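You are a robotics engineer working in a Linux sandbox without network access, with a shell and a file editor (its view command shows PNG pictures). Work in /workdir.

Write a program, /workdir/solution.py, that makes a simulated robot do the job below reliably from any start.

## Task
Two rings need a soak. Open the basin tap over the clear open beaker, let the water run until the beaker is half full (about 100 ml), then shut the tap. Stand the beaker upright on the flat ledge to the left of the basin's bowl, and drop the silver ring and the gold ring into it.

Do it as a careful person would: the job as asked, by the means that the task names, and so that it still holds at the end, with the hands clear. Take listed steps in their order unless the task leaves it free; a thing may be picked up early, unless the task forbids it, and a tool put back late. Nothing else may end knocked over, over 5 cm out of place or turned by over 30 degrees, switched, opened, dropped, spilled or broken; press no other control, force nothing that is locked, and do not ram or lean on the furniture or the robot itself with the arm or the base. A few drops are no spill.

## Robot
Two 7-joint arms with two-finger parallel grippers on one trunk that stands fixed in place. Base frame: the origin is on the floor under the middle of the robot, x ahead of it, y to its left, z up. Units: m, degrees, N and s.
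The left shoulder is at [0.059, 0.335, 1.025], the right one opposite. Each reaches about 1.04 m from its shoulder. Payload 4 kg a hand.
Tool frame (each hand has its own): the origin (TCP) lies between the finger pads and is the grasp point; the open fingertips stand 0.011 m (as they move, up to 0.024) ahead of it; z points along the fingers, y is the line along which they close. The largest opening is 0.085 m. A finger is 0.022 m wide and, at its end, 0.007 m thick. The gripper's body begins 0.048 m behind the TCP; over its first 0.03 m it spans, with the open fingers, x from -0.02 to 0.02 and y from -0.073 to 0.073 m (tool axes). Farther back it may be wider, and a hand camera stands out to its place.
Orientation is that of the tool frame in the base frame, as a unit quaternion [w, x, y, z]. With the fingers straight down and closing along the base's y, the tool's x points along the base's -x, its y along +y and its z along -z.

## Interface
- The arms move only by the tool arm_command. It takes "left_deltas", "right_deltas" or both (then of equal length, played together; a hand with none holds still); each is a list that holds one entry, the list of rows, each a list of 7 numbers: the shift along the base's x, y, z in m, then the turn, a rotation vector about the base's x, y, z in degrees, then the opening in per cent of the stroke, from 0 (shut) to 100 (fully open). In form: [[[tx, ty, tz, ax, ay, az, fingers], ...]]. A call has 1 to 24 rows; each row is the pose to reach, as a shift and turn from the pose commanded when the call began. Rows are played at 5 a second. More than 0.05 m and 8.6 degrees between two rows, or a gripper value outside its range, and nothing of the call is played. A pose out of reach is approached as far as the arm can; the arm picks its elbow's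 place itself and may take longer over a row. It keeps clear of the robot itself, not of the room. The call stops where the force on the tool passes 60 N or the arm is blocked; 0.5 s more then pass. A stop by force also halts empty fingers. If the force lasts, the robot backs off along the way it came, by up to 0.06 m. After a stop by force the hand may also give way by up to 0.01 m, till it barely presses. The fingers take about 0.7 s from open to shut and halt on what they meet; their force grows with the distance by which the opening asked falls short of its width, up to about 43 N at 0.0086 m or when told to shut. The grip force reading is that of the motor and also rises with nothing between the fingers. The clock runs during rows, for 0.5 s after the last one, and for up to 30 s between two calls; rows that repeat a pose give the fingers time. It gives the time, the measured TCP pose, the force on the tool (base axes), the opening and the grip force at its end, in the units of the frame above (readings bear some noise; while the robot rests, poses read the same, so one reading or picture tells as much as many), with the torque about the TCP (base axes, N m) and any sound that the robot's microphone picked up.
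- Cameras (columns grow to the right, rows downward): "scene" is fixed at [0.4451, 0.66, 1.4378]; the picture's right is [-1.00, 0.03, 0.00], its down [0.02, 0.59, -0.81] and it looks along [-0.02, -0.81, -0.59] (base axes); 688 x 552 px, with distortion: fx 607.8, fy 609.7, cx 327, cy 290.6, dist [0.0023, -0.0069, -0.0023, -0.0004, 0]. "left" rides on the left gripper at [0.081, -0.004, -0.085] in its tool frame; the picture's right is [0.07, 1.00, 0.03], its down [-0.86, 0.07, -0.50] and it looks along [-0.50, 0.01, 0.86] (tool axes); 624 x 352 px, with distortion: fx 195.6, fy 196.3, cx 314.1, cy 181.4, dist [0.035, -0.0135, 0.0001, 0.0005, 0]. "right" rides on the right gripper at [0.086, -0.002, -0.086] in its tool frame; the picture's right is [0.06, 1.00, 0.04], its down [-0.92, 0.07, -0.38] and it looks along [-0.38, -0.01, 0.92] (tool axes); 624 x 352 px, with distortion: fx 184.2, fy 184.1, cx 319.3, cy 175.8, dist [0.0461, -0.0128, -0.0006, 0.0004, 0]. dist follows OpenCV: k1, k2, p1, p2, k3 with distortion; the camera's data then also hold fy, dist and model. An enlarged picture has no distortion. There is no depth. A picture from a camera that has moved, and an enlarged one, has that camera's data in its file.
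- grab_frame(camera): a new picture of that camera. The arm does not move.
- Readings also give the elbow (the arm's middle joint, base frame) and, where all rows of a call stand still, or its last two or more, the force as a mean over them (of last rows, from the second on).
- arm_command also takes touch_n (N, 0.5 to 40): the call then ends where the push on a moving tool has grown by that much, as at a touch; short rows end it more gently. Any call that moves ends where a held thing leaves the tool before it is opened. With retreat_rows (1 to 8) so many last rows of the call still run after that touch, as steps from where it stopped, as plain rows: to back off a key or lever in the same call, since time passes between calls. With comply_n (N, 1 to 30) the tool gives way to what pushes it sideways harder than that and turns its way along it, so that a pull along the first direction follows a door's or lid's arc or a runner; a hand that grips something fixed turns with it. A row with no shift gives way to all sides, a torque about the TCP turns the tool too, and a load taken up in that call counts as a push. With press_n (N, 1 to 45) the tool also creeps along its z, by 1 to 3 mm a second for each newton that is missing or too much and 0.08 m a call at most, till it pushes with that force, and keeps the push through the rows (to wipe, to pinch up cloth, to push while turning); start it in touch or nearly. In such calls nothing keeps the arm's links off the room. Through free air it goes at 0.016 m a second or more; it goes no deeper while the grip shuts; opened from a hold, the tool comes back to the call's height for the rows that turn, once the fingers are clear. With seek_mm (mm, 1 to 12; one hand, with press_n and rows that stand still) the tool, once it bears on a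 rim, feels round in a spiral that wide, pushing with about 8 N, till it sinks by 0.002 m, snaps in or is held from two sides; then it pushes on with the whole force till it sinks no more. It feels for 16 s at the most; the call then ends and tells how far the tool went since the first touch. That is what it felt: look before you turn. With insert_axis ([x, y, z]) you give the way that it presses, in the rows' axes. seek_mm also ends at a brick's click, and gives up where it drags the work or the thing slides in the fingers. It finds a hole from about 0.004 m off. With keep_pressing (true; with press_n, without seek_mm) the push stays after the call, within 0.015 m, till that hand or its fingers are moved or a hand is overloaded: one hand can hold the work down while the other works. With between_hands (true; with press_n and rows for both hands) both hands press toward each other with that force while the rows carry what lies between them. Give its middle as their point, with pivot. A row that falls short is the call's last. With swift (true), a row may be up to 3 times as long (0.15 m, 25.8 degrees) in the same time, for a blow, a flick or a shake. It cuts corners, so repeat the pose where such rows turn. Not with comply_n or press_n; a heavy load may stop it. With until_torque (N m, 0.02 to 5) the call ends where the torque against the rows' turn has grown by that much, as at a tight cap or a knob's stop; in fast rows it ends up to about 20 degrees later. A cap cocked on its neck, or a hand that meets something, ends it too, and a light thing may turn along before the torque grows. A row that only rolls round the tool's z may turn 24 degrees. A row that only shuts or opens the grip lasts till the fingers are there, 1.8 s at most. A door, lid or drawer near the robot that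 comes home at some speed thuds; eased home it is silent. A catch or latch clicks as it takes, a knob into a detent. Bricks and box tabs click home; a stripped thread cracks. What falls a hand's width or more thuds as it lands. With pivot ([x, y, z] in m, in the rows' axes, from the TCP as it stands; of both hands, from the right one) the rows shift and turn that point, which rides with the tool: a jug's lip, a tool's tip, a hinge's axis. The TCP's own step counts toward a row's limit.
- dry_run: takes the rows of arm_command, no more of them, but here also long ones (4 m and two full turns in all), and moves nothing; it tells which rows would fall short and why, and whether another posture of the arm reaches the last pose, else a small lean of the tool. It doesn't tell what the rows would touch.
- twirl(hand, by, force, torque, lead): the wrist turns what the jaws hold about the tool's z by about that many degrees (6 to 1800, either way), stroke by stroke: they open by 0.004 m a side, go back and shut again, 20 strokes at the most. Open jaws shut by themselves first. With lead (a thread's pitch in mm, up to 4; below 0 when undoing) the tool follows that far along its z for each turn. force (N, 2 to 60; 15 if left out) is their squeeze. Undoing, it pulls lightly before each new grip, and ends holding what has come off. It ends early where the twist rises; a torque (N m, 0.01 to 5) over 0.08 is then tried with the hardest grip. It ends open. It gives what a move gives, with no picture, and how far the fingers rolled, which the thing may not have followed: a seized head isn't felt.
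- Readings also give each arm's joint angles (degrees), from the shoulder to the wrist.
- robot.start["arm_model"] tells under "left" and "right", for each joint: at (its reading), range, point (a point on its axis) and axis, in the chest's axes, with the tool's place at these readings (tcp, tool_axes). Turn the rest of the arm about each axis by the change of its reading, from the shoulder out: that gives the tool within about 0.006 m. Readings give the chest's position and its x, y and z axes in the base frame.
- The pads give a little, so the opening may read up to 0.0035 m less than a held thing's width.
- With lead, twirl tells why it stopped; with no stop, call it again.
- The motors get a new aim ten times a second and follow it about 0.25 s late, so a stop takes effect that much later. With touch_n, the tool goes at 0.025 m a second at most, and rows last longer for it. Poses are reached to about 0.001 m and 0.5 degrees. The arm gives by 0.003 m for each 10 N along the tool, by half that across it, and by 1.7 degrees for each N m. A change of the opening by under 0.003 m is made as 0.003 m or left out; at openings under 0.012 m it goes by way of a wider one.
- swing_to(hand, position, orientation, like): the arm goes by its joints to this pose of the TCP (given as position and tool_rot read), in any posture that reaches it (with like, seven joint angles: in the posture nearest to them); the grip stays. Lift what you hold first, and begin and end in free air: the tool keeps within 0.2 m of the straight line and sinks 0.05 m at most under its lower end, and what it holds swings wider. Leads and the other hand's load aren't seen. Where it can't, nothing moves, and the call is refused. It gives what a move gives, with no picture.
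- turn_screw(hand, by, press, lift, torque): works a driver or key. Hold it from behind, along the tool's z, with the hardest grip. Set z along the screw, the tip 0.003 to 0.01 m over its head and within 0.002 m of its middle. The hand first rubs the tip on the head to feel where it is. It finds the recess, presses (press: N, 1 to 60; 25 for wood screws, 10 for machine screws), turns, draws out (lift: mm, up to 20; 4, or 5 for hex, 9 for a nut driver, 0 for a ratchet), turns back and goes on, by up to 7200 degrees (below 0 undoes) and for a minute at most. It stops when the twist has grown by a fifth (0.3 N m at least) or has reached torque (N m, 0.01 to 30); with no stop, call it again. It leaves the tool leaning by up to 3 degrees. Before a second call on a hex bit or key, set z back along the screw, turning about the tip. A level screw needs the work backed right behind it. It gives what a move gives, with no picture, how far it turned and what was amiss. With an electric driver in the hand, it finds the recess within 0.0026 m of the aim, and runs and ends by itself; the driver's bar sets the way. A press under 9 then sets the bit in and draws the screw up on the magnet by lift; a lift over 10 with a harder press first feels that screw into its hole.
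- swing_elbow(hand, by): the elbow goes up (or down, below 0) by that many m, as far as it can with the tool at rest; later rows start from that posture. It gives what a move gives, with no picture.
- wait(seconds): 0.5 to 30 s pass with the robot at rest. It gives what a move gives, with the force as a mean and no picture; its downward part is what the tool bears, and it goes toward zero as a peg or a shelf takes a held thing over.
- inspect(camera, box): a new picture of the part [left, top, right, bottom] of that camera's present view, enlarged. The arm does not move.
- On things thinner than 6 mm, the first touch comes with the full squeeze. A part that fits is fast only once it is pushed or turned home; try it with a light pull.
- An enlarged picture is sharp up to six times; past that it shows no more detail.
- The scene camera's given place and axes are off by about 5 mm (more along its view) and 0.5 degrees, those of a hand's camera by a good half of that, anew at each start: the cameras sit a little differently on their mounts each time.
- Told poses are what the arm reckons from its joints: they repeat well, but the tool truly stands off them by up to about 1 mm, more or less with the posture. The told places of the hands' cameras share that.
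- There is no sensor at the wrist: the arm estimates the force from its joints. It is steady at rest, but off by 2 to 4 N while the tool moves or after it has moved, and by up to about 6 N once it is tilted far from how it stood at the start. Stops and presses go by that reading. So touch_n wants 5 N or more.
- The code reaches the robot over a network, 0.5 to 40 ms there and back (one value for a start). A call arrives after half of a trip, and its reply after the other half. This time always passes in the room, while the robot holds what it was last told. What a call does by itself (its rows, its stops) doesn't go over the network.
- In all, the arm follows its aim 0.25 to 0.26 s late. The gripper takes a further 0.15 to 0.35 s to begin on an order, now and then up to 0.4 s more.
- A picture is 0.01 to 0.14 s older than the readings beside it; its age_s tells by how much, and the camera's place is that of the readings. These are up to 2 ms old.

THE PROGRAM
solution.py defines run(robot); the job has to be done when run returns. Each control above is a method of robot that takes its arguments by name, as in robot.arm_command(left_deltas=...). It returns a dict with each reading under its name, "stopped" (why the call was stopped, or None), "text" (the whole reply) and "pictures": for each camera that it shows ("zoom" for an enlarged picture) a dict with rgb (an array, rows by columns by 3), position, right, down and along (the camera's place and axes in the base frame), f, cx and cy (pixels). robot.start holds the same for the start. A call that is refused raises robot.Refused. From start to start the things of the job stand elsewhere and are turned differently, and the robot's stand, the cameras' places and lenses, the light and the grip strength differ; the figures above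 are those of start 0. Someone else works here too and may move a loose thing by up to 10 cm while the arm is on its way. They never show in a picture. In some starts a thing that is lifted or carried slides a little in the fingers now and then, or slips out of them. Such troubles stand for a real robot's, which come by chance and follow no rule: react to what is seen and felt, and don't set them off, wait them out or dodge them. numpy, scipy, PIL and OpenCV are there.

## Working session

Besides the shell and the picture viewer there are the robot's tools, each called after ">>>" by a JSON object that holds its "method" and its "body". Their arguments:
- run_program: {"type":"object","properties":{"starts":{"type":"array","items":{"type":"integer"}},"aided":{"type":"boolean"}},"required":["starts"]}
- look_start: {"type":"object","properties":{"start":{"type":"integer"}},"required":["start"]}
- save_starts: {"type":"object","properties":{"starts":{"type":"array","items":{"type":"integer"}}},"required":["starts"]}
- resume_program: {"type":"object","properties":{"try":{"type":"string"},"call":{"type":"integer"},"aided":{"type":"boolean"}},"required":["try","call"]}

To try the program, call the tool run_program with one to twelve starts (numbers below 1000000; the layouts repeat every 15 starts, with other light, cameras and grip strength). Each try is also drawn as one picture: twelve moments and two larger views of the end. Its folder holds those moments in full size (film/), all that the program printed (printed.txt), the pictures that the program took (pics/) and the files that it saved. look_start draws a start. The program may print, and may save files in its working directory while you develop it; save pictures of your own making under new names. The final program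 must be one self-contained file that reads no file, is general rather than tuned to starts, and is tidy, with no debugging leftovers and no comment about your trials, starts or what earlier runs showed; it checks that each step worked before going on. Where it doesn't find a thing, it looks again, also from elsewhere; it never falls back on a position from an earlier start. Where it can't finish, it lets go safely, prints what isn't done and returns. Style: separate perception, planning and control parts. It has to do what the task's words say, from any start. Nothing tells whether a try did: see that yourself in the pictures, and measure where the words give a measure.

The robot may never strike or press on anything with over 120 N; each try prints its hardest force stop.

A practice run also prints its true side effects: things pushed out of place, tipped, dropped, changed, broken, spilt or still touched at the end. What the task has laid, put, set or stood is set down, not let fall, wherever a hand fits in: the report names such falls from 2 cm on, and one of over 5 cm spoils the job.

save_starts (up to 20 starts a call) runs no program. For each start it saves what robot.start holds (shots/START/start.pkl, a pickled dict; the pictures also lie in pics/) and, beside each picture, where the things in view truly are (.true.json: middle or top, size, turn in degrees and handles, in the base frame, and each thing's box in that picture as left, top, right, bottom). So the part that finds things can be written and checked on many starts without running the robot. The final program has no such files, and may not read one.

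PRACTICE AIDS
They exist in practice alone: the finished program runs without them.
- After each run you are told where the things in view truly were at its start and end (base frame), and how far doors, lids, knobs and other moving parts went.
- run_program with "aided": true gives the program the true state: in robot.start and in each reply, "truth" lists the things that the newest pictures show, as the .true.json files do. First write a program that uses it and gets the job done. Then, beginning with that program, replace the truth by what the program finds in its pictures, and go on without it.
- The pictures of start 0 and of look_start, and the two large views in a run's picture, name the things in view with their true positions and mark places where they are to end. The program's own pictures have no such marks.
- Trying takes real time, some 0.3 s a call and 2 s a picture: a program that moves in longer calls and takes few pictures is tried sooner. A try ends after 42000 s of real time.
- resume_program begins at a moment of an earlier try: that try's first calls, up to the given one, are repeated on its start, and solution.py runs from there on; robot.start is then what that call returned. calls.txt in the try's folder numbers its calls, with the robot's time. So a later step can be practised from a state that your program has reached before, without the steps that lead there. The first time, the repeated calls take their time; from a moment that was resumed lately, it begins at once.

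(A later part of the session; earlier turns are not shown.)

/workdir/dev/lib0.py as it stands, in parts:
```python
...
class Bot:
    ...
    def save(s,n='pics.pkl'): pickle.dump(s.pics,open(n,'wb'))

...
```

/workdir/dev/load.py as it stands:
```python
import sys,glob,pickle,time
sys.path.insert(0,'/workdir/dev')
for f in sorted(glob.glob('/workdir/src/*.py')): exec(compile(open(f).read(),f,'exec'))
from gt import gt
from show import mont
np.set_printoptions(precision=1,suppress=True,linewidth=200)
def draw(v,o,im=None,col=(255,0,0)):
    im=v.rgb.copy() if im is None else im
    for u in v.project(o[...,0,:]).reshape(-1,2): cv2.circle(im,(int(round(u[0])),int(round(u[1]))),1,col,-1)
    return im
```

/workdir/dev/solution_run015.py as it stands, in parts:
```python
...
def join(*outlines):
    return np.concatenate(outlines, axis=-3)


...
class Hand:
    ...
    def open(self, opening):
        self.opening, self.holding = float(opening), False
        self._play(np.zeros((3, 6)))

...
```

>>> {"method": "run_program", "body": {"starts": [46,47,48,49,50,51,52,53,54,55,56,57]}}

```text
start 46: the program ran to its end; ended at 214 s after 153 calls; force stops 0; side effects: none; picture: runs/016_start46/film.png
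truly, at the start (base frame, m): refill beaker middle [0.592, 0.13, 0.879], turned 11.0 degrees; basin left ledge top [0.592, 0.215, 0.839], turned -85.0 degrees; silver ring middle [0.555, 0.263, 0.843], turned -53.0 degrees; gold ring middle [0.638, 0.291, 0.843], turned -79.0 degrees
truly, at the end (base frame, m): refill beaker middle [0.611, 0.156, 0.879], turned 32.0 degrees; basin left ledge top [0.592, 0.215, 0.839], turned -85.0 degrees; gold ring middle [0.608, 0.157, 0.855], turned -76.0 degrees; tooth mug middle [0.765, -0.043, 0.892], turned -118.0 degrees; basin tap middle [0.769, -0.157, 0.944], turned to -0.0 degrees (shut 0.0, open 28.0); basin tap heat control middle [0.802, -0.168, 0.925], turned to -24.3 degrees (shut -45.0, open 45.0); black tub lid middle [0.754, 0.108, 0.955], turned -69.0 degrees; ribbed black tub middle [0.754, 0.108, 0.893], turned -69.0 degrees; basin plug middle [0.805, -0.236, 0.85], turned -143.0 degrees; hanging caddy middle [0.751, 0.486, 1.222], turned -85.0 degrees; soap dispenser middle [0.822, -0.322, 0.91], turned 156.0 degrees
truly, parts that move: basin tap turns from 0 (shut) to 28 (open) degrees: -0 at the start, -0 to 3.5 on the way, -0 at the end; basin tap heat control turns from -45 (shut) to 45 (open) degrees: -24 at the start, -24.3 to -24 on the way, -24.3 at the end; soap dispenser pump slides from 0 (shut) to 13 (open) mm: -0 at the start, -0 to -0 on the way, -0 at the end

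start 47: the program ran to its end; ended at 213 s after 151 calls; force stops 0; side effects: none; picture: runs/016_start47/film.png
truly, at the start (base frame, m): refill beaker middle [0.591, 0.173, 0.876], turned 178.0 degrees; basin left ledge top [0.549, 0.197, 0.836], turned -83.0 degrees; silver ring middle [0.494, 0.201, 0.84], turned 78.0 degrees; gold ring middle [0.594, 0.285, 0.84], turned -93.0 degrees; hanging caddy middle [0.701, 0.472, 1.219], turned -83.0 degrees; black tub lid middle [0.709, 0.133, 0.952], turned -92.0 degrees; basin tap middle [0.735, -0.172, 0.941], turned to -0.0 degrees (shut 0.0, open 28.0); ribbed black tub middle [0.709, 0.133, 0.89], turned -92.0 degrees
truly, at the end (base frame, m): refill beaker middle [0.584, 0.139, 0.876], turned -162.0 degrees; basin left ledge top [0.549, 0.197, 0.836], turned -83.0 degrees; gold ring middle [0.577, 0.13, 0.851], turned -81.0 degrees; basin tap middle [0.735, -0.171, 0.941], turned to -0.0 degrees (shut 0.0, open 28.0); tooth mug middle [0.739, -0.063, 0.888], turned -63.0 degrees; basin tap heat control middle [0.768, -0.182, 0.922], turned to -24.2 degrees (shut -45.0, open 45.0); black tub lid middle [0.709, 0.133, 0.952], turned -92.0 degrees; ribbed black tub middle [0.709, 0.133, 0.89], turned -92.0 degrees; basin plug middle [0.767, -0.239, 0.847], turned -56.0 degrees; soap dispenser pump middle [0.796, -0.32, 0.998], slid to -0.0 (shut 0.0, open 0.013); hanging caddy middle [0.701, 0.472, 1.219], turned -83.0 degrees; soap dispenser middle [0.798, -0.331, 0.906], turned -165.0 degrees
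truly, parts that move: basin tap turns from 0 (shut) to 28 (open) degrees: -0 at the start, -0 to 3.2 on the way, -0 at the end; basin tap heat control turns from -45 (shut) to 45 (open) degrees: -24 at the start, -24.3 to -24 on the way, -24.2 at the end; soap dispenser pump slides from 0 (shut) to 13 (open) mm: -0 at the start, -0 to -0 on the way, -0 at the end

start 48: the program ran to its end; ended at 219 s after 156 calls; force stops 0; side effects: none; picture: runs/016_start48/film.png
truly, at the start (base frame, m): refill beaker middle [0.547, 0.175, 0.864], turned -72.0 degrees; basin left ledge top [0.489, 0.267, 0.824], turned -85.0 degrees; silver ring middle [0.456, 0.341, 0.828], turned 2.0 degrees; gold ring middle [0.536, 0.281, 0.828], turned -139.0 degrees; hanging caddy middle [0.65, 0.538, 1.207], turned -85.0 degrees; black tub lid middle [0.647, 0.258, 0.94], turned -57.0 degrees; basin tap middle [0.665, -0.106, 0.929], turned to -0.0 degrees (shut 0.0, open 28.0); tooth mug middle [0.649, 0.019, 0.876], turned -93.0 degrees; ribbed black tub middle [0.647, 0.258, 0.878], turned -57.0 degrees; basin tap heat control middle [0.698, -0.117, 0.91], turned to -24.0 degrees (shut -45.0, open 45.0); soap dispenser pump middle [0.664, -0.304, 0.986], slid to -0.0 (shut 0.0, open 0.013); basin plug middle [0.682, -0.197, 0.835], turned -85.0 degrees
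truly, at the end (base frame, m): refill beaker middle [0.465, 0.203, 0.864], turned -83.0 degrees; basin left ledge top [0.489, 0.267, 0.824], turned -85.0 degrees; gold ring middle [0.474, 0.201, 0.837], turned -129.0 degrees; tooth mug middle [0.649, 0.019, 0.876], turned -93.0 degrees; basin tap middle [0.665, -0.106, 0.929], turned to -0.0 degrees (shut 0.0, open 28.0); basin tap heat control middle [0.698, -0.117, 0.91], turned to -23.5 degrees (shut -45.0, open 45.0); basin plug middle [0.682, -0.197, 0.835], turned -85.0 degrees; black tub lid middle [0.647, 0.258, 0.94], turned -57.0 degrees; ribbed black tub middle [0.647, 0.258, 0.878], turned -57.0 degrees; soap dispenser pump middle [0.664, -0.304, 0.986], slid to -0.0 (shut 0.0, open 0.013); hanging caddy middle [0.65, 0.538, 1.207], turned -85.0 degrees; soap dispenser middle [0.673, -0.311, 0.894], turned -130.0 degrees
truly, parts that move: basin tap turns from 0 (shut) to 28 (open) degrees: -0 at the start, -0 to 3.2 on the way, -0 at the end; basin tap heat control turns from -45 (shut) to 45 (open) degrees: -24 at the start, -24.1 to -23.5 on the way, -23.5 at the end; soap dispenser pump slides from 0 (shut) to 13 (open) mm: -0 at the start, -0 to -0 on the way, -0 at the end

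start 49: the program ran to its end; ended at 209 s after 152 calls; force stops 0; side effects: none; picture: runs/016_start49/film.png
truly, at the start (base frame, m): refill beaker middle [0.615, 0.176, 0.869], turned 51.0 degrees; basin left ledge top [0.577, 0.248, 0.829], turned -86.0 degrees; silver ring middle [0.555, 0.35, 0.833], turned 16.0 degrees; gold ring middle [0.65, 0.287, 0.833], turned 57.0 degrees; basin tap middle [0.742, -0.13, 0.934], turned to -0.0 degrees (shut 0.0, open 28.0); basin tap heat control middle [0.774, -0.142, 0.915], turned to -24.0 degrees (shut -45.0, open 45.0); soap dispenser pump middle [0.754, -0.318, 0.991], slid to -0.0 (shut 0.0, open 0.013); tooth mug middle [0.764, -0.026, 0.881], turned -40.0 degrees; black tub lid middle [0.738, 0.141, 0.945], turned -114.0 degrees; basin plug middle [0.754, -0.214, 0.84], turned -132.0 degrees; soap dispenser middle [0.754, -0.329, 0.899], turned -177.0 degrees; ribbed black tub middle [0.738, 0.141, 0.883], turned -114.0 degrees
truly, at the end (base frame, m): refill beaker middle [0.566, 0.229, 0.869], turned 87.0 degrees; basin left ledge top [0.577, 0.248, 0.829], turned -86.0 degrees; gold ring middle [0.562, 0.231, 0.845], turned -160.0 degrees; basin tap middle [0.742, -0.13, 0.934], turned to -0.0 degrees (shut 0.0, open 28.0); tooth mug middle [0.764, -0.026, 0.881], turned -40.0 degrees; basin tap heat control middle [0.774, -0.142, 0.915], turned to -23.7 degrees (shut -45.0, open 45.0); black tub lid middle [0.738, 0.141, 0.945], turned -114.0 degrees; ribbed black tub middle [0.738, 0.141, 0.883], turned -114.0 degrees; basin plug middle [0.754, -0.214, 0.84], turned -132.0 degrees; soap dispenser pump middle [0.754, -0.318, 0.991], slid to -0.0 (shut 0.0, open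 0.013); hanging caddy middle [0.746, 0.514, 1.212], turned -86.0 degrees; soap dispenser middle [0.754, -0.329, 0.899], turned -177.0 degrees
truly, parts that move: basin tap turns from 0 (shut) to 28 (open) degrees: -0 at the start, -0 to 3.3 on the way, -0 at the end; basin tap heat control turns from -45 (shut) to 45 (open) degrees: -24 at the start, -24 to -23.7 on the way, -23.7 at the end; soap dispenser pump slides from 0 (shut) to 13 (open) mm: -0 at the start, -0 to -0 on the way, -0 at the end

start 50: the program ran to its end; ended at 211 s after 156 calls; force stops 0; side effects: none; picture: runs/016_start50/film.png
truly, at the start (base frame, m): refill beaker middle [0.581, 0.052, 0.865], turned -150.0 degrees; basin left ledge top [0.622, 0.111, 0.825], turned -95.0 degrees; silver ring middle [0.558, 0.183, 0.829], turned 109.0 degrees; gold ring middle [0.684, 0.183, 0.829], turned -144.0 degrees; basin tap middle [0.725, -0.289, 0.93], turned to -0.0 degrees (shut 0.0, open 28.0); basin tap heat control middle [0.755, -0.306, 0.911], turned to -24.0 degrees (shut -45.0, open 45.0); tooth mug middle [0.752, -0.147, 0.877], turned -61.0 degrees
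truly, at the end (base frame, m): refill beaker middle [0.621, 0.07, 0.865], turned -158.0 degrees; basin left ledge top [0.622, 0.111, 0.825], turned -95.0 degrees; gold ring middle [0.61, 0.072, 0.839], turned -117.0 degrees; basin tap middle [0.725, -0.289, 0.93], turned to -0.0 degrees (shut 0.0, open 28.0); tooth mug middle [0.752, -0.147, 0.877], turned -61.0 degrees; basin tap heat control middle [0.755, -0.306, 0.911], turned to -24.1 degrees (shut -45.0, open 45.0); basin plug middle [0.734, -0.358, 0.836], turned -114.0 degrees; black tub lid middle [0.758, 0.042, 0.941], turned -84.0 degrees; ribbed black tub middle [0.758, 0.042, 0.879], turned -84.0 degrees; hanging caddy middle [0.829, 0.347, 1.208], turned -95.0 degrees; soap dispenser pump middle [0.704, -0.524, 0.987], slid to -0.0 (shut 0.0, open 0.013); soap dispenser middle [0.715, -0.528, 0.895], turned -113.0 degrees
truly, parts that move: basin tap turns from 0 (shut) to 28 (open) degrees: -0 at the start, -0 to 3.1 on the way, -0 at the end; basin tap heat control turns from -45 (shut) to 45 (open) degrees: -24 at the start, -24.1 to -23.7 on the way, -24.1 at the end; soap dispenser pump slides from 0 (shut) to 13 (open) mm: -0 at the start, -0 to -0 on the way, -0 at the end

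start 51: the program ran to its end; ended at 209 s after 146 calls; force stops 0; side effects: none; picture: runs/016_start51/film.png
truly, at the start (base frame, m): refill beaker middle [0.613, 0.032, 0.867], turned -58.0 degrees; basin left ledge top [0.597, 0.11, 0.827], turned -94.0 degrees; silver ring middle [0.53, 0.168, 0.831], turned 10.0 degrees; gold ring middle [0.609, 0.195, 0.831], turned -86.0 degrees; black tub lid middle [0.745, 0.056, 0.943], turned -85.0 degrees; hanging caddy middle [0.8, 0.35, 1.211], turned -94.0 degrees
truly, at the end (base frame, m): refill beaker middle [0.61, 0.089, 0.867], turned -57.0 degrees; basin left ledge top [0.597, 0.11, 0.827], turned -94.0 degrees; gold ring middle [0.6, 0.074, 0.843], turned -32.0 degrees; basin tap middle [0.708, -0.287, 0.932], turned to -0.0 degrees (shut 0.0, open 28.0); tooth mug middle [0.736, -0.139, 0.88], turned -81.0 degrees; basin tap heat control middle [0.738, -0.303, 0.913], turned to -23.8 degrees (shut -45.0, open 45.0); basin plug middle [0.716, -0.357, 0.838], turned -54.0 degrees; black tub lid middle [0.745, 0.056, 0.943], turned -85.0 degrees; ribbed black tub middle [0.745, 0.056, 0.882], turned -85.0 degrees; soap dispenser pump middle [0.729, -0.46, 0.989], slid to -0.0 (shut 0.0, open 0.013); hanging caddy middle [0.8, 0.35, 1.211], turned -94.0 degrees; soap dispenser middle [0.735, -0.47, 0.898], turned -149.0 degrees
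truly, parts that move: basin tap turns from 0 (shut) to 28 (open) degrees: -0 at the start, -0 to 3.4 on the way, -0 at the end; basin tap heat control turns from -45 (shut) to 45 (open) degrees: -24 at the start, -24.2 to -23.8 on the way, -23.8 at the end; soap dispenser pump slides from 0 (shut) to 13 (open) mm: -0 at the start, -0 to -0 on the way, -0 at the end

start 52: the program ran to its end; ended at 211 s after 156 calls; force stops 0; side effects: none; picture: runs/016_start52/film.png
truly, at the start (base frame, m): refill beaker middle [0.53, 0.013, 0.865], turned 119.0 degrees; basin left ledge top [0.572, 0.12, 0.825], turned -93.0 degrees; silver ring middle [0.498, 0.099, 0.829], turned 106.0 degrees; gold ring middle [0.552, 0.154, 0.829], turned 65.0 degrees; black tub lid middle [0.703, -0.04, 0.941], turned -64.0 degrees; basin tap middle [0.69, -0.275, 0.93], turned to -0.0 degrees (shut 0.0, open 28.0)
truly, at the end (base frame, m): refill beaker middle [0.597, 0.058, 0.865], turned 103.0 degrees; basin left ledge top [0.572, 0.12, 0.825], turned -93.0 degrees; gold ring middle [0.597, 0.061, 0.841], turned 55.0 degrees; basin tap middle [0.69, -0.275, 0.93], turned to -0.0 degrees (shut 0.0, open 28.0); black tub lid middle [0.703, -0.04, 0.941], turned -64.0 degrees; ribbed black tub middle [0.703, -0.04, 0.879], turned -64.0 degrees; tooth mug middle [0.737, -0.203, 0.878], turned -94.0 degrees; basin tap heat control middle [0.721, -0.291, 0.911], turned to -23.9 degrees (shut -45.0, open 45.0); basin plug middle [0.698, -0.349, 0.836], turned -137.0 degrees; soap dispenser pump middle [0.723, -0.428, 0.987], slid to -0.0 (shut 0.0, open 0.013); hanging caddy middle [0.772, 0.363, 1.208], turned -93.0 degrees; soap dispenser middle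 [0.728, -0.438, 0.896], turned -152.0 degrees
truly, parts that move: basin tap turns from 0 (shut) to 28 (open) degrees: -0 at the start, -0 to 2.9 on the way, -0 at the end; basin tap heat control turns from -45 (shut) to 45 (open) degrees: -24 at the start, -24 to -23.9 on the way, -23.9 at the end; soap dispenser pump slides from 0 (shut) to 13 (open) mm: -0 at the start, -0 to -0 on the way, -0 at the end

start 53: the program ran to its end; ended at 233 s after 168 calls; force stops 0; side effects: none; picture: runs/016_start53/film.png
truly, at the start (base frame, m): refill beaker middle [0.562, 0.086, 0.874], turned -171.0 degrees; basin left ledge top [0.585, 0.191, 0.834], turned -90.0 degrees; silver ring middle [0.531, 0.272, 0.838], turned -71.0 degrees; gold ring middle [0.576, 0.298, 0.838], turned 11.0 degrees; basin tap middle [0.726, -0.197, 0.939], turned to -0.0 degrees (shut 0.0, open 28.0); tooth mug middle [0.721, -0.053, 0.886], turned -120.0 degrees; black tub lid middle [0.722, 0.107, 0.95], turned -36.0 degrees; basin tap heat control middle [0.757, -0.211, 0.92], turned to -24.0 degrees (shut -45.0, open 45.0); ribbed black tub middle [0.722, 0.107, 0.888], turned -36.0 degrees; basin plug middle [0.745, -0.284, 0.845], turned -41.0 degrees; soap dispenser pump middle [0.747, -0.402, 0.996], slid to -0.0 (shut 0.0, open 0.013)
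truly, at the end (base frame, m): refill beaker middle [0.587, 0.172, 0.874], turned -170.0 degrees; basin left ledge top [0.585, 0.191, 0.834], turned -90.0 degrees; gold ring middle [0.594, 0.164, 0.842], turned 50.0 degrees; tooth mug middle [0.721, -0.053, 0.886], turned -120.0 degrees; basin tap middle [0.726, -0.197, 0.939], turned to -0.0 degrees (shut 0.0, open 28.0); basin tap heat control middle [0.757, -0.211, 0.92], turned to -23.9 degrees (shut -45.0, open 45.0); black tub lid middle [0.722, 0.107, 0.95], turned -36.0 degrees; ribbed black tub middle [0.722, 0.107, 0.888], turned -36.0 degrees; basin plug middle [0.745, -0.284, 0.845], turned -41.0 degrees; hanging caddy middle [0.769, 0.446, 1.217], turned -90.0 degrees; soap dispenser pump middle [0.747, -0.402, 0.996], slid to -0.0 (shut 0.0, open 0.013); soap dispenser middle [0.752, -0.412, 0.904], turned -155.0 degrees
truly, parts that move: basin tap turns from 0 (shut) to 28 (open) degrees: -0 at the start, -0 to 3.1 on the way, -0 at the end; basin tap heat control turns from -45 (shut) to 45 (open) degrees: -24 at the start, -24 to -23.7 on the way, -23.9 at the end; soap dispenser pump slides from 0 (shut) to 13 (open) mm: -0 at the start, -0 to -0 on the way, -0 at the end

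start 54: the program ran to its end; ended at 218 s after 158 calls; force stops 0; side effects: none; picture: runs/016_start54/film.png
truly, at the start (base frame, m): refill beaker middle [0.52, 0.127, 0.861], turned 21.0 degrees; basin left ledge top [0.523, 0.198, 0.821], turned -84.0 degrees; silver ring middle [0.473, 0.285, 0.825], turned -167.0 degrees; gold ring middle [0.526, 0.248, 0.825], turned -135.0 degrees; basin tap middle [0.705, -0.173, 0.926], turned to -0.0 degrees (shut 0.0, open 28.0); basin tap heat control middle [0.738, -0.183, 0.907], turned to -24.0 degrees (shut -45.0, open 45.0); tooth mug middle [0.739, -0.091, 0.873], turned -29.0 degrees; hanging caddy middle [0.68, 0.471, 1.204], turned -84.0 degrees; black tub lid middle [0.673, 0.179, 0.937], turned -39.0 degrees; basin plug middle [0.74, -0.252, 0.832], turned -48.0 degrees; soap dispenser pump middle [0.735, -0.399, 0.983], slid to -0.0 (shut 0.0, open 0.013); ribbed black tub middle [0.673, 0.179, 0.875], turned -39.0 degrees
truly, at the end (base frame, m): refill beaker middle [0.53, 0.158, 0.861], turned 38.0 degrees; basin left ledge top [0.523, 0.198, 0.821], turned -84.0 degrees; gold ring middle [0.537, 0.164, 0.829], turned -156.0 degrees; basin tap middle [0.705, -0.173, 0.926], turned to -0.0 degrees (shut 0.0, open 28.0); tooth mug middle [0.739, -0.091, 0.873], turned -29.0 degrees; basin tap heat control middle [0.738, -0.183, 0.907], turned to -23.9 degrees (shut -45.0, open 45.0); black tub lid middle [0.673, 0.179, 0.937], turned -39.0 degrees; basin plug middle [0.74, -0.252, 0.832], turned -48.0 degrees; ribbed black tub middle [0.673, 0.179, 0.875], turned -39.0 degrees; soap dispenser pump middle [0.735, -0.399, 0.983], slid to -0.0 (shut 0.0, open 0.013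); soap dispenser middle [0.74, -0.41, 0.891], turned -157.0 degrees
truly, parts that move: basin tap turns from 0 (shut) to 28 (open) degrees: -0 at the start, -0 to 2.9 on the way, -0 at the end; basin tap heat control turns from -45 (shut) to 45 (open) degrees: -24 at the start, -24.3 to -23.9 on the way, -23.9 at the end; soap dispenser pump slides from 0 (shut) to 13 (open) mm: -0 at the start, -0 to -0 on the way, -0 at the end

start 55: the program ran to its end; ended at 221 s after 148 calls; force stops 0; side effects: none; picture: runs/016_start55/film.png
truly, at the start (base frame, m): refill beaker middle [0.584, 0.075, 0.876], turned -148.0 degrees; basin left ledge top [0.583, 0.163, 0.836], turned -94.0 degrees; silver ring middle [0.572, 0.248, 0.84], turned 84.0 degrees; gold ring middle [0.635, 0.263, 0.84], turned 41.0 degrees; basin tap middle [0.699, -0.233, 0.941], turned to -0.0 degrees (shut 0.0, open 28.0); black tub lid middle [0.709, 0.05, 0.952], turned -137.0 degrees
truly, at the end (base frame, m): refill beaker middle [0.581, 0.143, 0.876], turned -128.0 degrees; basin left ledge top [0.583, 0.163, 0.836], turned -94.0 degrees; gold ring middle [0.582, 0.138, 0.849], turned -65.0 degrees; basin tap middle [0.699, -0.233, 0.941], turned to -0.0 degrees (shut 0.0, open 28.0); tooth mug middle [0.748, -0.14, 0.888], turned -114.0 degrees; black tub lid middle [0.709, 0.05, 0.952], turned -137.0 degrees; basin tap heat control middle [0.73, -0.249, 0.922], turned to -24.3 degrees (shut -45.0, open 45.0); ribbed black tub middle [0.709, 0.05, 0.89], turned -137.0 degrees; basin plug middle [0.705, -0.304, 0.847], turned -63.0 degrees; hanging caddy middle [0.783, 0.406, 1.219], turned -94.0 degrees; soap dispenser pump middle [0.725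, -0.429, 0.998], slid to -0.0 (shut 0.0, open 0.013); soap dispenser middle [0.727, -0.44, 0.906], turned -170.0 degrees
truly, parts that move: basin tap turns from 0 (shut) to 28 (open) degrees: -0 at the start, -0 to 3.5 on the way, -0 at the end; basin tap heat control turns from -45 (shut) to 45 (open) degrees: -24 at the start, -24.3 to -24 on the way, -24.3 at the end; soap dispenser pump slides from 0 (shut) to 13 (open) mm: -0 at the start, -0 to -0 on the way, -0 at the end

start 56: the program ran to its end; ended at 219 s after 155 calls; force stops 0; side effects: none; picture: runs/016_start56/film.png
truly, at the start (base frame, m): refill beaker middle [0.626, 0.125, 0.875], turned -104.0 degrees; basin left ledge top [0.592, 0.147, 0.835], turned -97.0 degrees; silver ring middle [0.603, 0.256, 0.839], turned -89.0 degrees; gold ring middle [0.648, 0.222, 0.839], turned -72.0 degrees; basin tap middle [0.688, -0.255, 0.94], turned to -0.0 degrees (shut 0.0, open 28.0); basin tap heat control middle [0.718, -0.272, 0.921], turned to -24.0 degrees (shut -45.0, open 45.0); tooth mug middle [0.745, -0.12, 0.887], turned -84.0 degrees; black tub lid middle [0.741, 0.037, 0.951], turned -77.0 degrees; soap dispenser pump middle [0.655, -0.447, 0.997], slid to -0.0 (shut 0.0, open 0.013); ribbed black tub middle [0.741, 0.037, 0.889], turned -77.0 degrees; basin plug middle [0.708, -0.334, 0.846], turned -106.0 degrees; soap dispenser middle [0.654, -0.458, 0.905], turned 174.0 degrees
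truly, at the end (base frame, m): refill beaker middle [0.593, 0.128, 0.875], turned -95.0 degrees; basin left ledge top [0.592, 0.147, 0.835], turned -97.0 degrees; gold ring middle [0.603, 0.125, 0.848], turned -115.0 degrees; basin tap middle [0.688, -0.254, 0.94], turned to 0.0 degrees (shut 0.0, open 28.0); tooth mug middle [0.745, -0.12, 0.887], turned -84.0 degrees; basin tap heat control middle [0.718, -0.272, 0.921], turned to -24.8 degrees (shut -45.0, open 45.0); black tub lid middle [0.741, 0.037, 0.951], turned -77.0 degrees; ribbed black tub middle [0.741, 0.037, 0.889], turned -77.0 degrees; basin plug middle [0.708, -0.334, 0.846], turned -106.0 degrees; soap dispenser pump middle [0.655, -0.447, 0.997], slid to -0.0 (shut 0.0, open 0.013); hanging caddy middle [0.805, 0.379, 1.218], turned -97.0 degrees; soap dispenser middle [0.654, -0.458, 0.905], turned 174.0 degrees
truly, parts that move: basin tap turns from 0 (shut) to 28 (open) degrees: -0 at the start, -0 to 2.9 on the way, 0 at the end; basin tap heat control turns from -45 (shut) to 45 (open) degrees: -24 at the start, -25.3 to -24 on the way, -24.8 at the end; soap dispenser pump slides from 0 (shut) to 13 (open) mm: -0 at the start, -0 to -0 on the way, -0 at the end

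start 57: the program ran to its end; ended at 203 s after 150 calls; force stops 0; side effects: none; picture: runs/016_start57/film.png
truly, at the start (base frame, m): refill beaker middle [0.546, 0.13, 0.86], turned 75.0 degrees; basin left ledge top [0.581, 0.233, 0.82], turned -86.0 degrees; silver ring middle [0.508, 0.294, 0.824], turned 157.0 degrees; gold ring middle [0.65, 0.279, 0.824], turned -41.0 degrees; basin tap middle [0.751, -0.143, 0.925], turned to -0.0 degrees (shut 0.0, open 28.0); black tub lid middle [0.733, 0.116, 0.936], turned -53.0 degrees; basin tap heat control middle [0.783, -0.154, 0.906], turned to -24.0 degrees (shut -45.0, open 45.0); tooth mug middle [0.787, -0.049, 0.873], turned -82.0 degrees; ribbed black tub middle [0.733, 0.116, 0.874], turned -53.0 degrees; soap dispenser pump middle [0.752, -0.345, 0.982], slid to -0.0 (shut 0.0, open 0.013)
truly, at the end (base frame, m): refill beaker middle [0.57, 0.214, 0.86], turned 70.0 degrees; basin left ledge top [0.581, 0.233, 0.82], turned -86.0 degrees; gold ring middle [0.575, 0.216, 0.834], turned -60.0 degrees; basin tap middle [0.751, -0.142, 0.925], turned to -0.0 degrees (shut 0.0, open 28.0); black tub lid middle [0.733, 0.116, 0.936], turned -53.0 degrees; tooth mug middle [0.787, -0.049, 0.873], turned -82.0 degrees; ribbed black tub middle [0.733, 0.116, 0.874], turned -53.0 degrees; basin tap heat control middle [0.783, -0.154, 0.906], turned to -25.5 degrees (shut -45.0, open 45.0); basin plug middle [0.769, -0.214, 0.831], turned -95.0 degrees; hanging caddy middle [0.746, 0.501, 1.203], turned -86.0 degrees; soap dispenser pump middle [0.752, -0.345, 0.982], slid to -0.0 (shut 0.0, open 0.013); soap dispenser middle [0.758, -0.354, 0.891], turned -149.0 degrees
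truly, parts that move: basin tap turns from 0 (shut) to 28 (open) degrees: -0 at the start, -0 to 3.5 on the way, -0 at the end; basin tap heat control turns from -45 (shut) to 45 (open) degrees: -24 at the start, -25.5 to -24 on the way, -25.5 at the end; soap dispenser pump slides from 0 (shut) to 13 (open) mm: -0 at the start, -0 to -0 on the way, -0 at the end
```

```bash
cd /workdir && python dev/verify.py 016; cat > dev/seq.py <<'E'
import sys,glob
for d in sorted(glob.glob(f'/workdir/runs/{sys.argv[1]}_start*')):
    L=[l.split() for l in open(d+'/calls.txt')]
    s=''.join(l[3][0] for l in L)
    import re
    s=re.sub(r'(wi){3,}',lambda m:'[%dw]'%(len(m.group())//2),s)
    print(d[-2:],s[17:])
E
python dev/seq.py 016; echo; python dev/seq.py 015; ls runs/016_start53/pics/*zoom.png | xargs -n1 basename | tr '\n' ' '
```

```text
start46 score 0.86 level 49.0 mm = 51% of capacity 53 zooms 
start47 score 0.98 level 48.8 mm = 50% of capacity 52 zooms 
start48 score 0.94 level 49.8 mm = 52% of capacity 54 zooms 
start49 score 0.79 level 47.3 mm = 48% of capacity 52 zooms 
start50 score 0.82 level 50.8 mm = 53% of capacity 54 zooms 
start51 score 0.86 level 49.5 mm = 51% of capacity 50 zooms 
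start52 score 0.94 level 48.3 mm = 50% of capacity 55 zooms 
start53 score 0.81 level 50.0 mm = 52% of capacity 56 zooms 
start54 score 0.94 level 48.0 mm = 49% of capacity 56 zooms 
start55 score 0.81 level 49.0 mm = 51% of capacity 50 zooms 
start56 score 0.87 level 48.8 mm = 50% of capacity 54 zooms 
start57 score 0.89 level 49.0 mm = 51% of capacity 51 zooms 
46 aaiaiaaiaiaiaaaiaiaiaiaiiaiaaaaa[10w]aiawiaaaaaiaiaiaiaiaaaaaaiaiaiggaaiaiaaaaaaiaiiaaaiaaaiaiggaaiaiaaaaaaaiaiiaaaiaaaai
47 aaiaiaiaaaiaiaaiaiaiiaiaaaaa[11w]aiawiaaaaaiaiaiaiaiaaaaaaiaiaiggaaiaiaaaaaaiaiiaaaiaaaiaiggaaiaiaaaaaaaiaiiaaaiaaaai
48 aaiaiaaiaiaiaaaaiaiaiaiaiiaiaaaaa[11w]aiawiaaaaaiaiaiaiaiaaaaaaiaiaiggaaiaiaaaaaaiaiiaaaiaaaiaiggaaaiaiaaaaaaiaiiaaaiaaaai
49 aaiaiaiaaaiaiaiaiaiiaiaaaaa[11w]aiawiaaaaaiaiaiaaiaiaaaaaaiaiaiggaaiaiaaaaaaaiaiiaaaiaaaiaiggaaiaiaaaaaaaiaiiaaaiaaaai
50 aaiaiaiaaaaiaiaiaiaiiaiaaaaa[13w]aiawiaaaaaiaiaiaiaiaaaaaaiaiaiggaaiaiaaaaaaaiaiiaaaiaaaiaiggaaiaiaaaaaaaiaiiaaaiaaaai
51 aaiaiaiaaaiaiaiaiaiiaiaaaaa[9w]aiawiaaaaaiaiaiaiaiaaaaaaiaiaiggaaiaiaaaaaaaiaiiaaaiaaaiaiggaaiaiaaaaaaiaiiaaaiaaaai
52 aaiaiaiaaaiaiaiaiaiiaiaaaaa[14w]aiawiaaaaaiaiaiaiaiaaaaaaiaiaiggaaiaiaaaaaaiaiiaaaiaaaiaiggaaiaiaaaaaaaiaiiaaaiaaaai
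53 aaiaiaiaaaiaiaiaiaiiaiaaaaa[11w]aiawiaaaaaiaiaiaaiaiaaaaaaiaiaiggaaiaiaaaaaaaaiaiggaaiaiaaaaaaiaiiaaaiaaaiaiggaaiaiaaaaaaiaiiaaaiaaaai
54 aaiaiaaiaiaiaaaiaiaiaiaiiaiaaaaa[13w]aiawiaaaaaiaiaiaiaiaaaaaaiaiaiggaaiaiaaaaaaiaiiaaaiaaaiaiggaaiaiaaaaaaiaiiaaaiaaaai
55 aaiaiaiaaaiaiaiaiaiiaiaaaaa[9w]aiawiaaaaaiaiaiaaiaiaaaaaaiaiaiggaaiaiaaaaaaiaiiaaaiaaaiaiggaaaiaiaaaaaaiaiiaaaiaaaaai
56 aaiaiaiaaaiaiaiaiaiiaiaaaaa[13w]aiawiaaaaaiaiaiaaiaiaaaaaaiaiaiggaaiaiaaaaaaaiaiiaaaiaaaiaiggaaiaiaaaaaaiaiiaaaiaaaai
57 aaiaiaiaaaaiaiaiaiaiiaiaaaaa[10w]aiawiaaaaaiaiaiaaiaiaaaaaaiaiaiggaaiaiaaaaaaiaiiaaaiaaaiaiggaaiaiaaaaaaaiaiiaaaiaaaai

34 aaiaiaiaaaiaiaiaiaiiaiaaaaa[11w]aiawiaaaaaiaiaiaaiaiaaaaaaiaiaiggaaiaiaaaaaaaiaiiaaaiaaaiaiggaaiaiaaaaaaaiaiiaaaiaaaai
35 aaiaiaiaaaiaiaiaiaiiaiaaaaa[10w]aiawiaaaaaiaiaiaiaiaaaaaaiaiaiggaaiaiaaaaaaiaiiaaaiaaaiaiggaaiaiaaaaaaaiaiiaaaiaaaai
36 aaiaiaiaaaaiaiaiaiaiiaiaaaaa[15w]aiawiaaaaaiaiaiaaiaiaaaaaaiaiaiggaaiaiaaaaaaiaiiaaaiaaaiaiggaaiaiaaaaaaaiaiiaaaiaaaai
37 aaiaiaaiaiaiaaaiaiaiaiaiiaiaaaaa[11w]aiawiaaaaaiaiaiaiaiaaaaaaiaiaiggaaiaiaaaaaaiaiiaaaiaaaiaiggaaiaiaaaaaaaiaiiaaaiaaaai
38 aaiaiaiaaaiaiaiaiaiiaiaaaaa[10w]aiawiaaaaaiaiaiaaiaiaaaaaaiaiaiggaaiaiaaaaaaiaiiaaaiaaaiaiggaaiaiaaaaaaiaiiaaaiaaaai
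39 aaiaiaiaaaiaiaiaiaiiaiaaaaa[19w]aiawiaaaaaiaiaiaiaiaaaaaaiaiaiggaaiaiaaaaaaiaiiaaaiaaaiaiggaaiaiaaaaaaiaiiaaaiaaaai
40 aaiaiaaiaiaiaaaiaiaiaiaiiaiaaaaa[4w]a[8w]aiawiaaaaaiaiaiaiaiaaaaaaiaiaiggaaiaiaaaaaaiaiiaaaiaaaiaiggaaaiaiaaaaaaaiaiiaaaiaaaaai
41 aaiaiaiaaaiaiaiaiaiiaiaaaaa[17w]aiawiaaaaaiaiaiaaiaiaaaaaaiaiaiggaaiaiaaaaaaaaaiaiggaaiaiaaaaaaiaiiaaaiaaaiaiggaaiaiaaaaaaiaiiaaaiaaaai
42 aaiaiaiaaaaiaiaiaiaiiaiaaaaa[4w]a[11w]aiawiaaaaaiaiaiaiaiaaaaaaiaiaiggaaiaiaaaaaaiaiiaaaiaaaiaiggaaiaiaaaaaaiaaaaiaiggaaiaiaaaaaaiaiiaaaiaaaai
43 aaiaiaiaaaiaiaiaiaiiaiaaaaa[12w]aiawiaaaaaiaiaiaiaiaaaaaaiaiaiggaaiaiaaaaaaiaiiaaaiaaaiaiggaaiaiaaaaaaiaiiaaaiaaaai
44 aaiaiaiaaaiaiaiaiaiiaiaaaaa[4w]a[7w]aiawiaaaaaiaiaiaiaiaaaaaaiaiaiggaaiaiaaaaaaiaiiaaaiaaaiaiggaaiaiaaaaaaiaiiaaaiaaaai
45 aaiaiaiaaaaiaiaiaiaiiaiaaaaa[17w]aiawiaaaaaiaiaiaiaiaaaaaaiaiaiggaaiaiaaaiaiggaaiaiaaaaaaiaiiaaaiaaaiaiggaaiaiaaaaaaiaiiaaaiaaaai
006_zoom.png 008_zoom.png 010_zoom.png 013_zoom.png 015_zoom.png 017_zoom.png 024_zoom.png 026_zoom.png 029_zoom.png 034_zoom.png 036_zoom.png 039_zoom.png 041_zoom.png 044_zoom.png 045_zoom.png 047_zoom.png 056_zoom.png 058_zoom.png 061_zoom.png 063_zoom.png 065_zoom.png 067_zoom.png 070_zoom.png 072_zoom.png 074_zoom.png 076_zoom.png 079_zoom.png 081_zoom.png 085_zoom.png 093_zoom.png 095_zoom.png 098_zoom.png 102_zoom.png 104_zoom.png 112_zoom.png 115_zoom.png 117_zoom.png 122_zoom.png 125_zoom.png 135_zoom.png 137_zoom.png 143_zoom.png 145_zoom.png 153_zoom.png 156_zoom.png 157_zoom.png 161_zoom.png 166_zoom.png 168_zoom.png 173_zoom.png 175_zoom.png 183_zoom.png 185_zoom.png 186_zoom.png 191_zoom.png 196_zoom.png 
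```

View /workdir/dev/m.png

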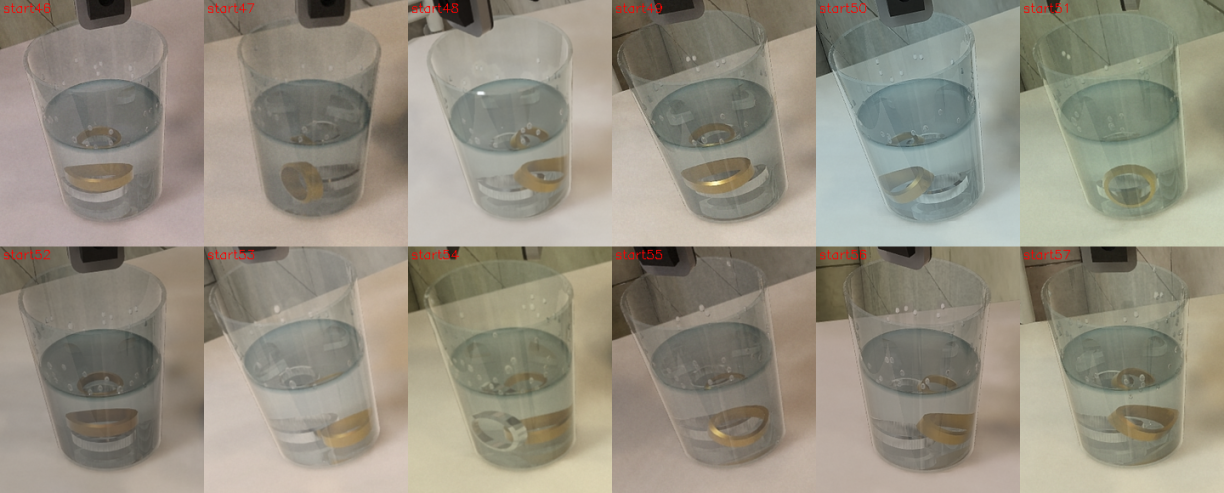

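```bash
cd /workdir && sed -n 98,130p runs/016_start53/calls.txt | tr '\n' ';'; python - <<'E'
from PIL import Image, ImageDraw
ns=['115_zoom','122_zoom','125_zoom','135_zoom','143_zoom','145_zoom']
M=Image.new('RGB',(500*3,282*2))
for c,n in enumerate(ns):
    im=Image.open(f'runs/016_start53/pics/{n}.png').convert('RGB'); im.thumbnail((500,500))
    ImageDraw.Draw(im).text((3,3),n,fill=(255,0,0))
    M.paste(im,(c%3*500,c//3*282))
M.save('dev/m2.png')
E
ls runs/016_start53/pics | sed -n '/^12[4-9]\|^13[0-6]/p' | tr '\n' ' '
```

```text
98 143.5 s grab_frame;99 143.5 s grab_frame;100 145.7 s arm_command;101 147.2 s arm_command;102 147.2 s inspect;103 150.0 s arm_command;104 150.0 s inspect;105 151.0 s arm_command;106 154.5 s arm_command;107 155.2 s arm_command;108 156.9 s arm_command;109 158.6 s arm_command;110 160.9 s arm_command;111 162.8 s arm_command;112 164.3 s arm_command;113 164.3 s inspect;114 166.1 s arm_command;115 166.1 s inspect;116 166.5 s grab_frame;117 166.6 s grab_frame;118 168.4 s arm_command;119 171.4 s arm_command;120 171.4 s inspect;121 174.2 s arm_command;122 174.2 s inspect;123 175.2 s arm_command;124 178.7 s arm_command;125 179.4 s arm_command;126 181.7 s arm_command;127 184.2 s arm_command;128 184.9 s arm_command;129 184.9 s inspect;130 188.2 s arm_command;125_zoom.json 125_zoom.png 135_zoom.json 135_zoom.png 
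```

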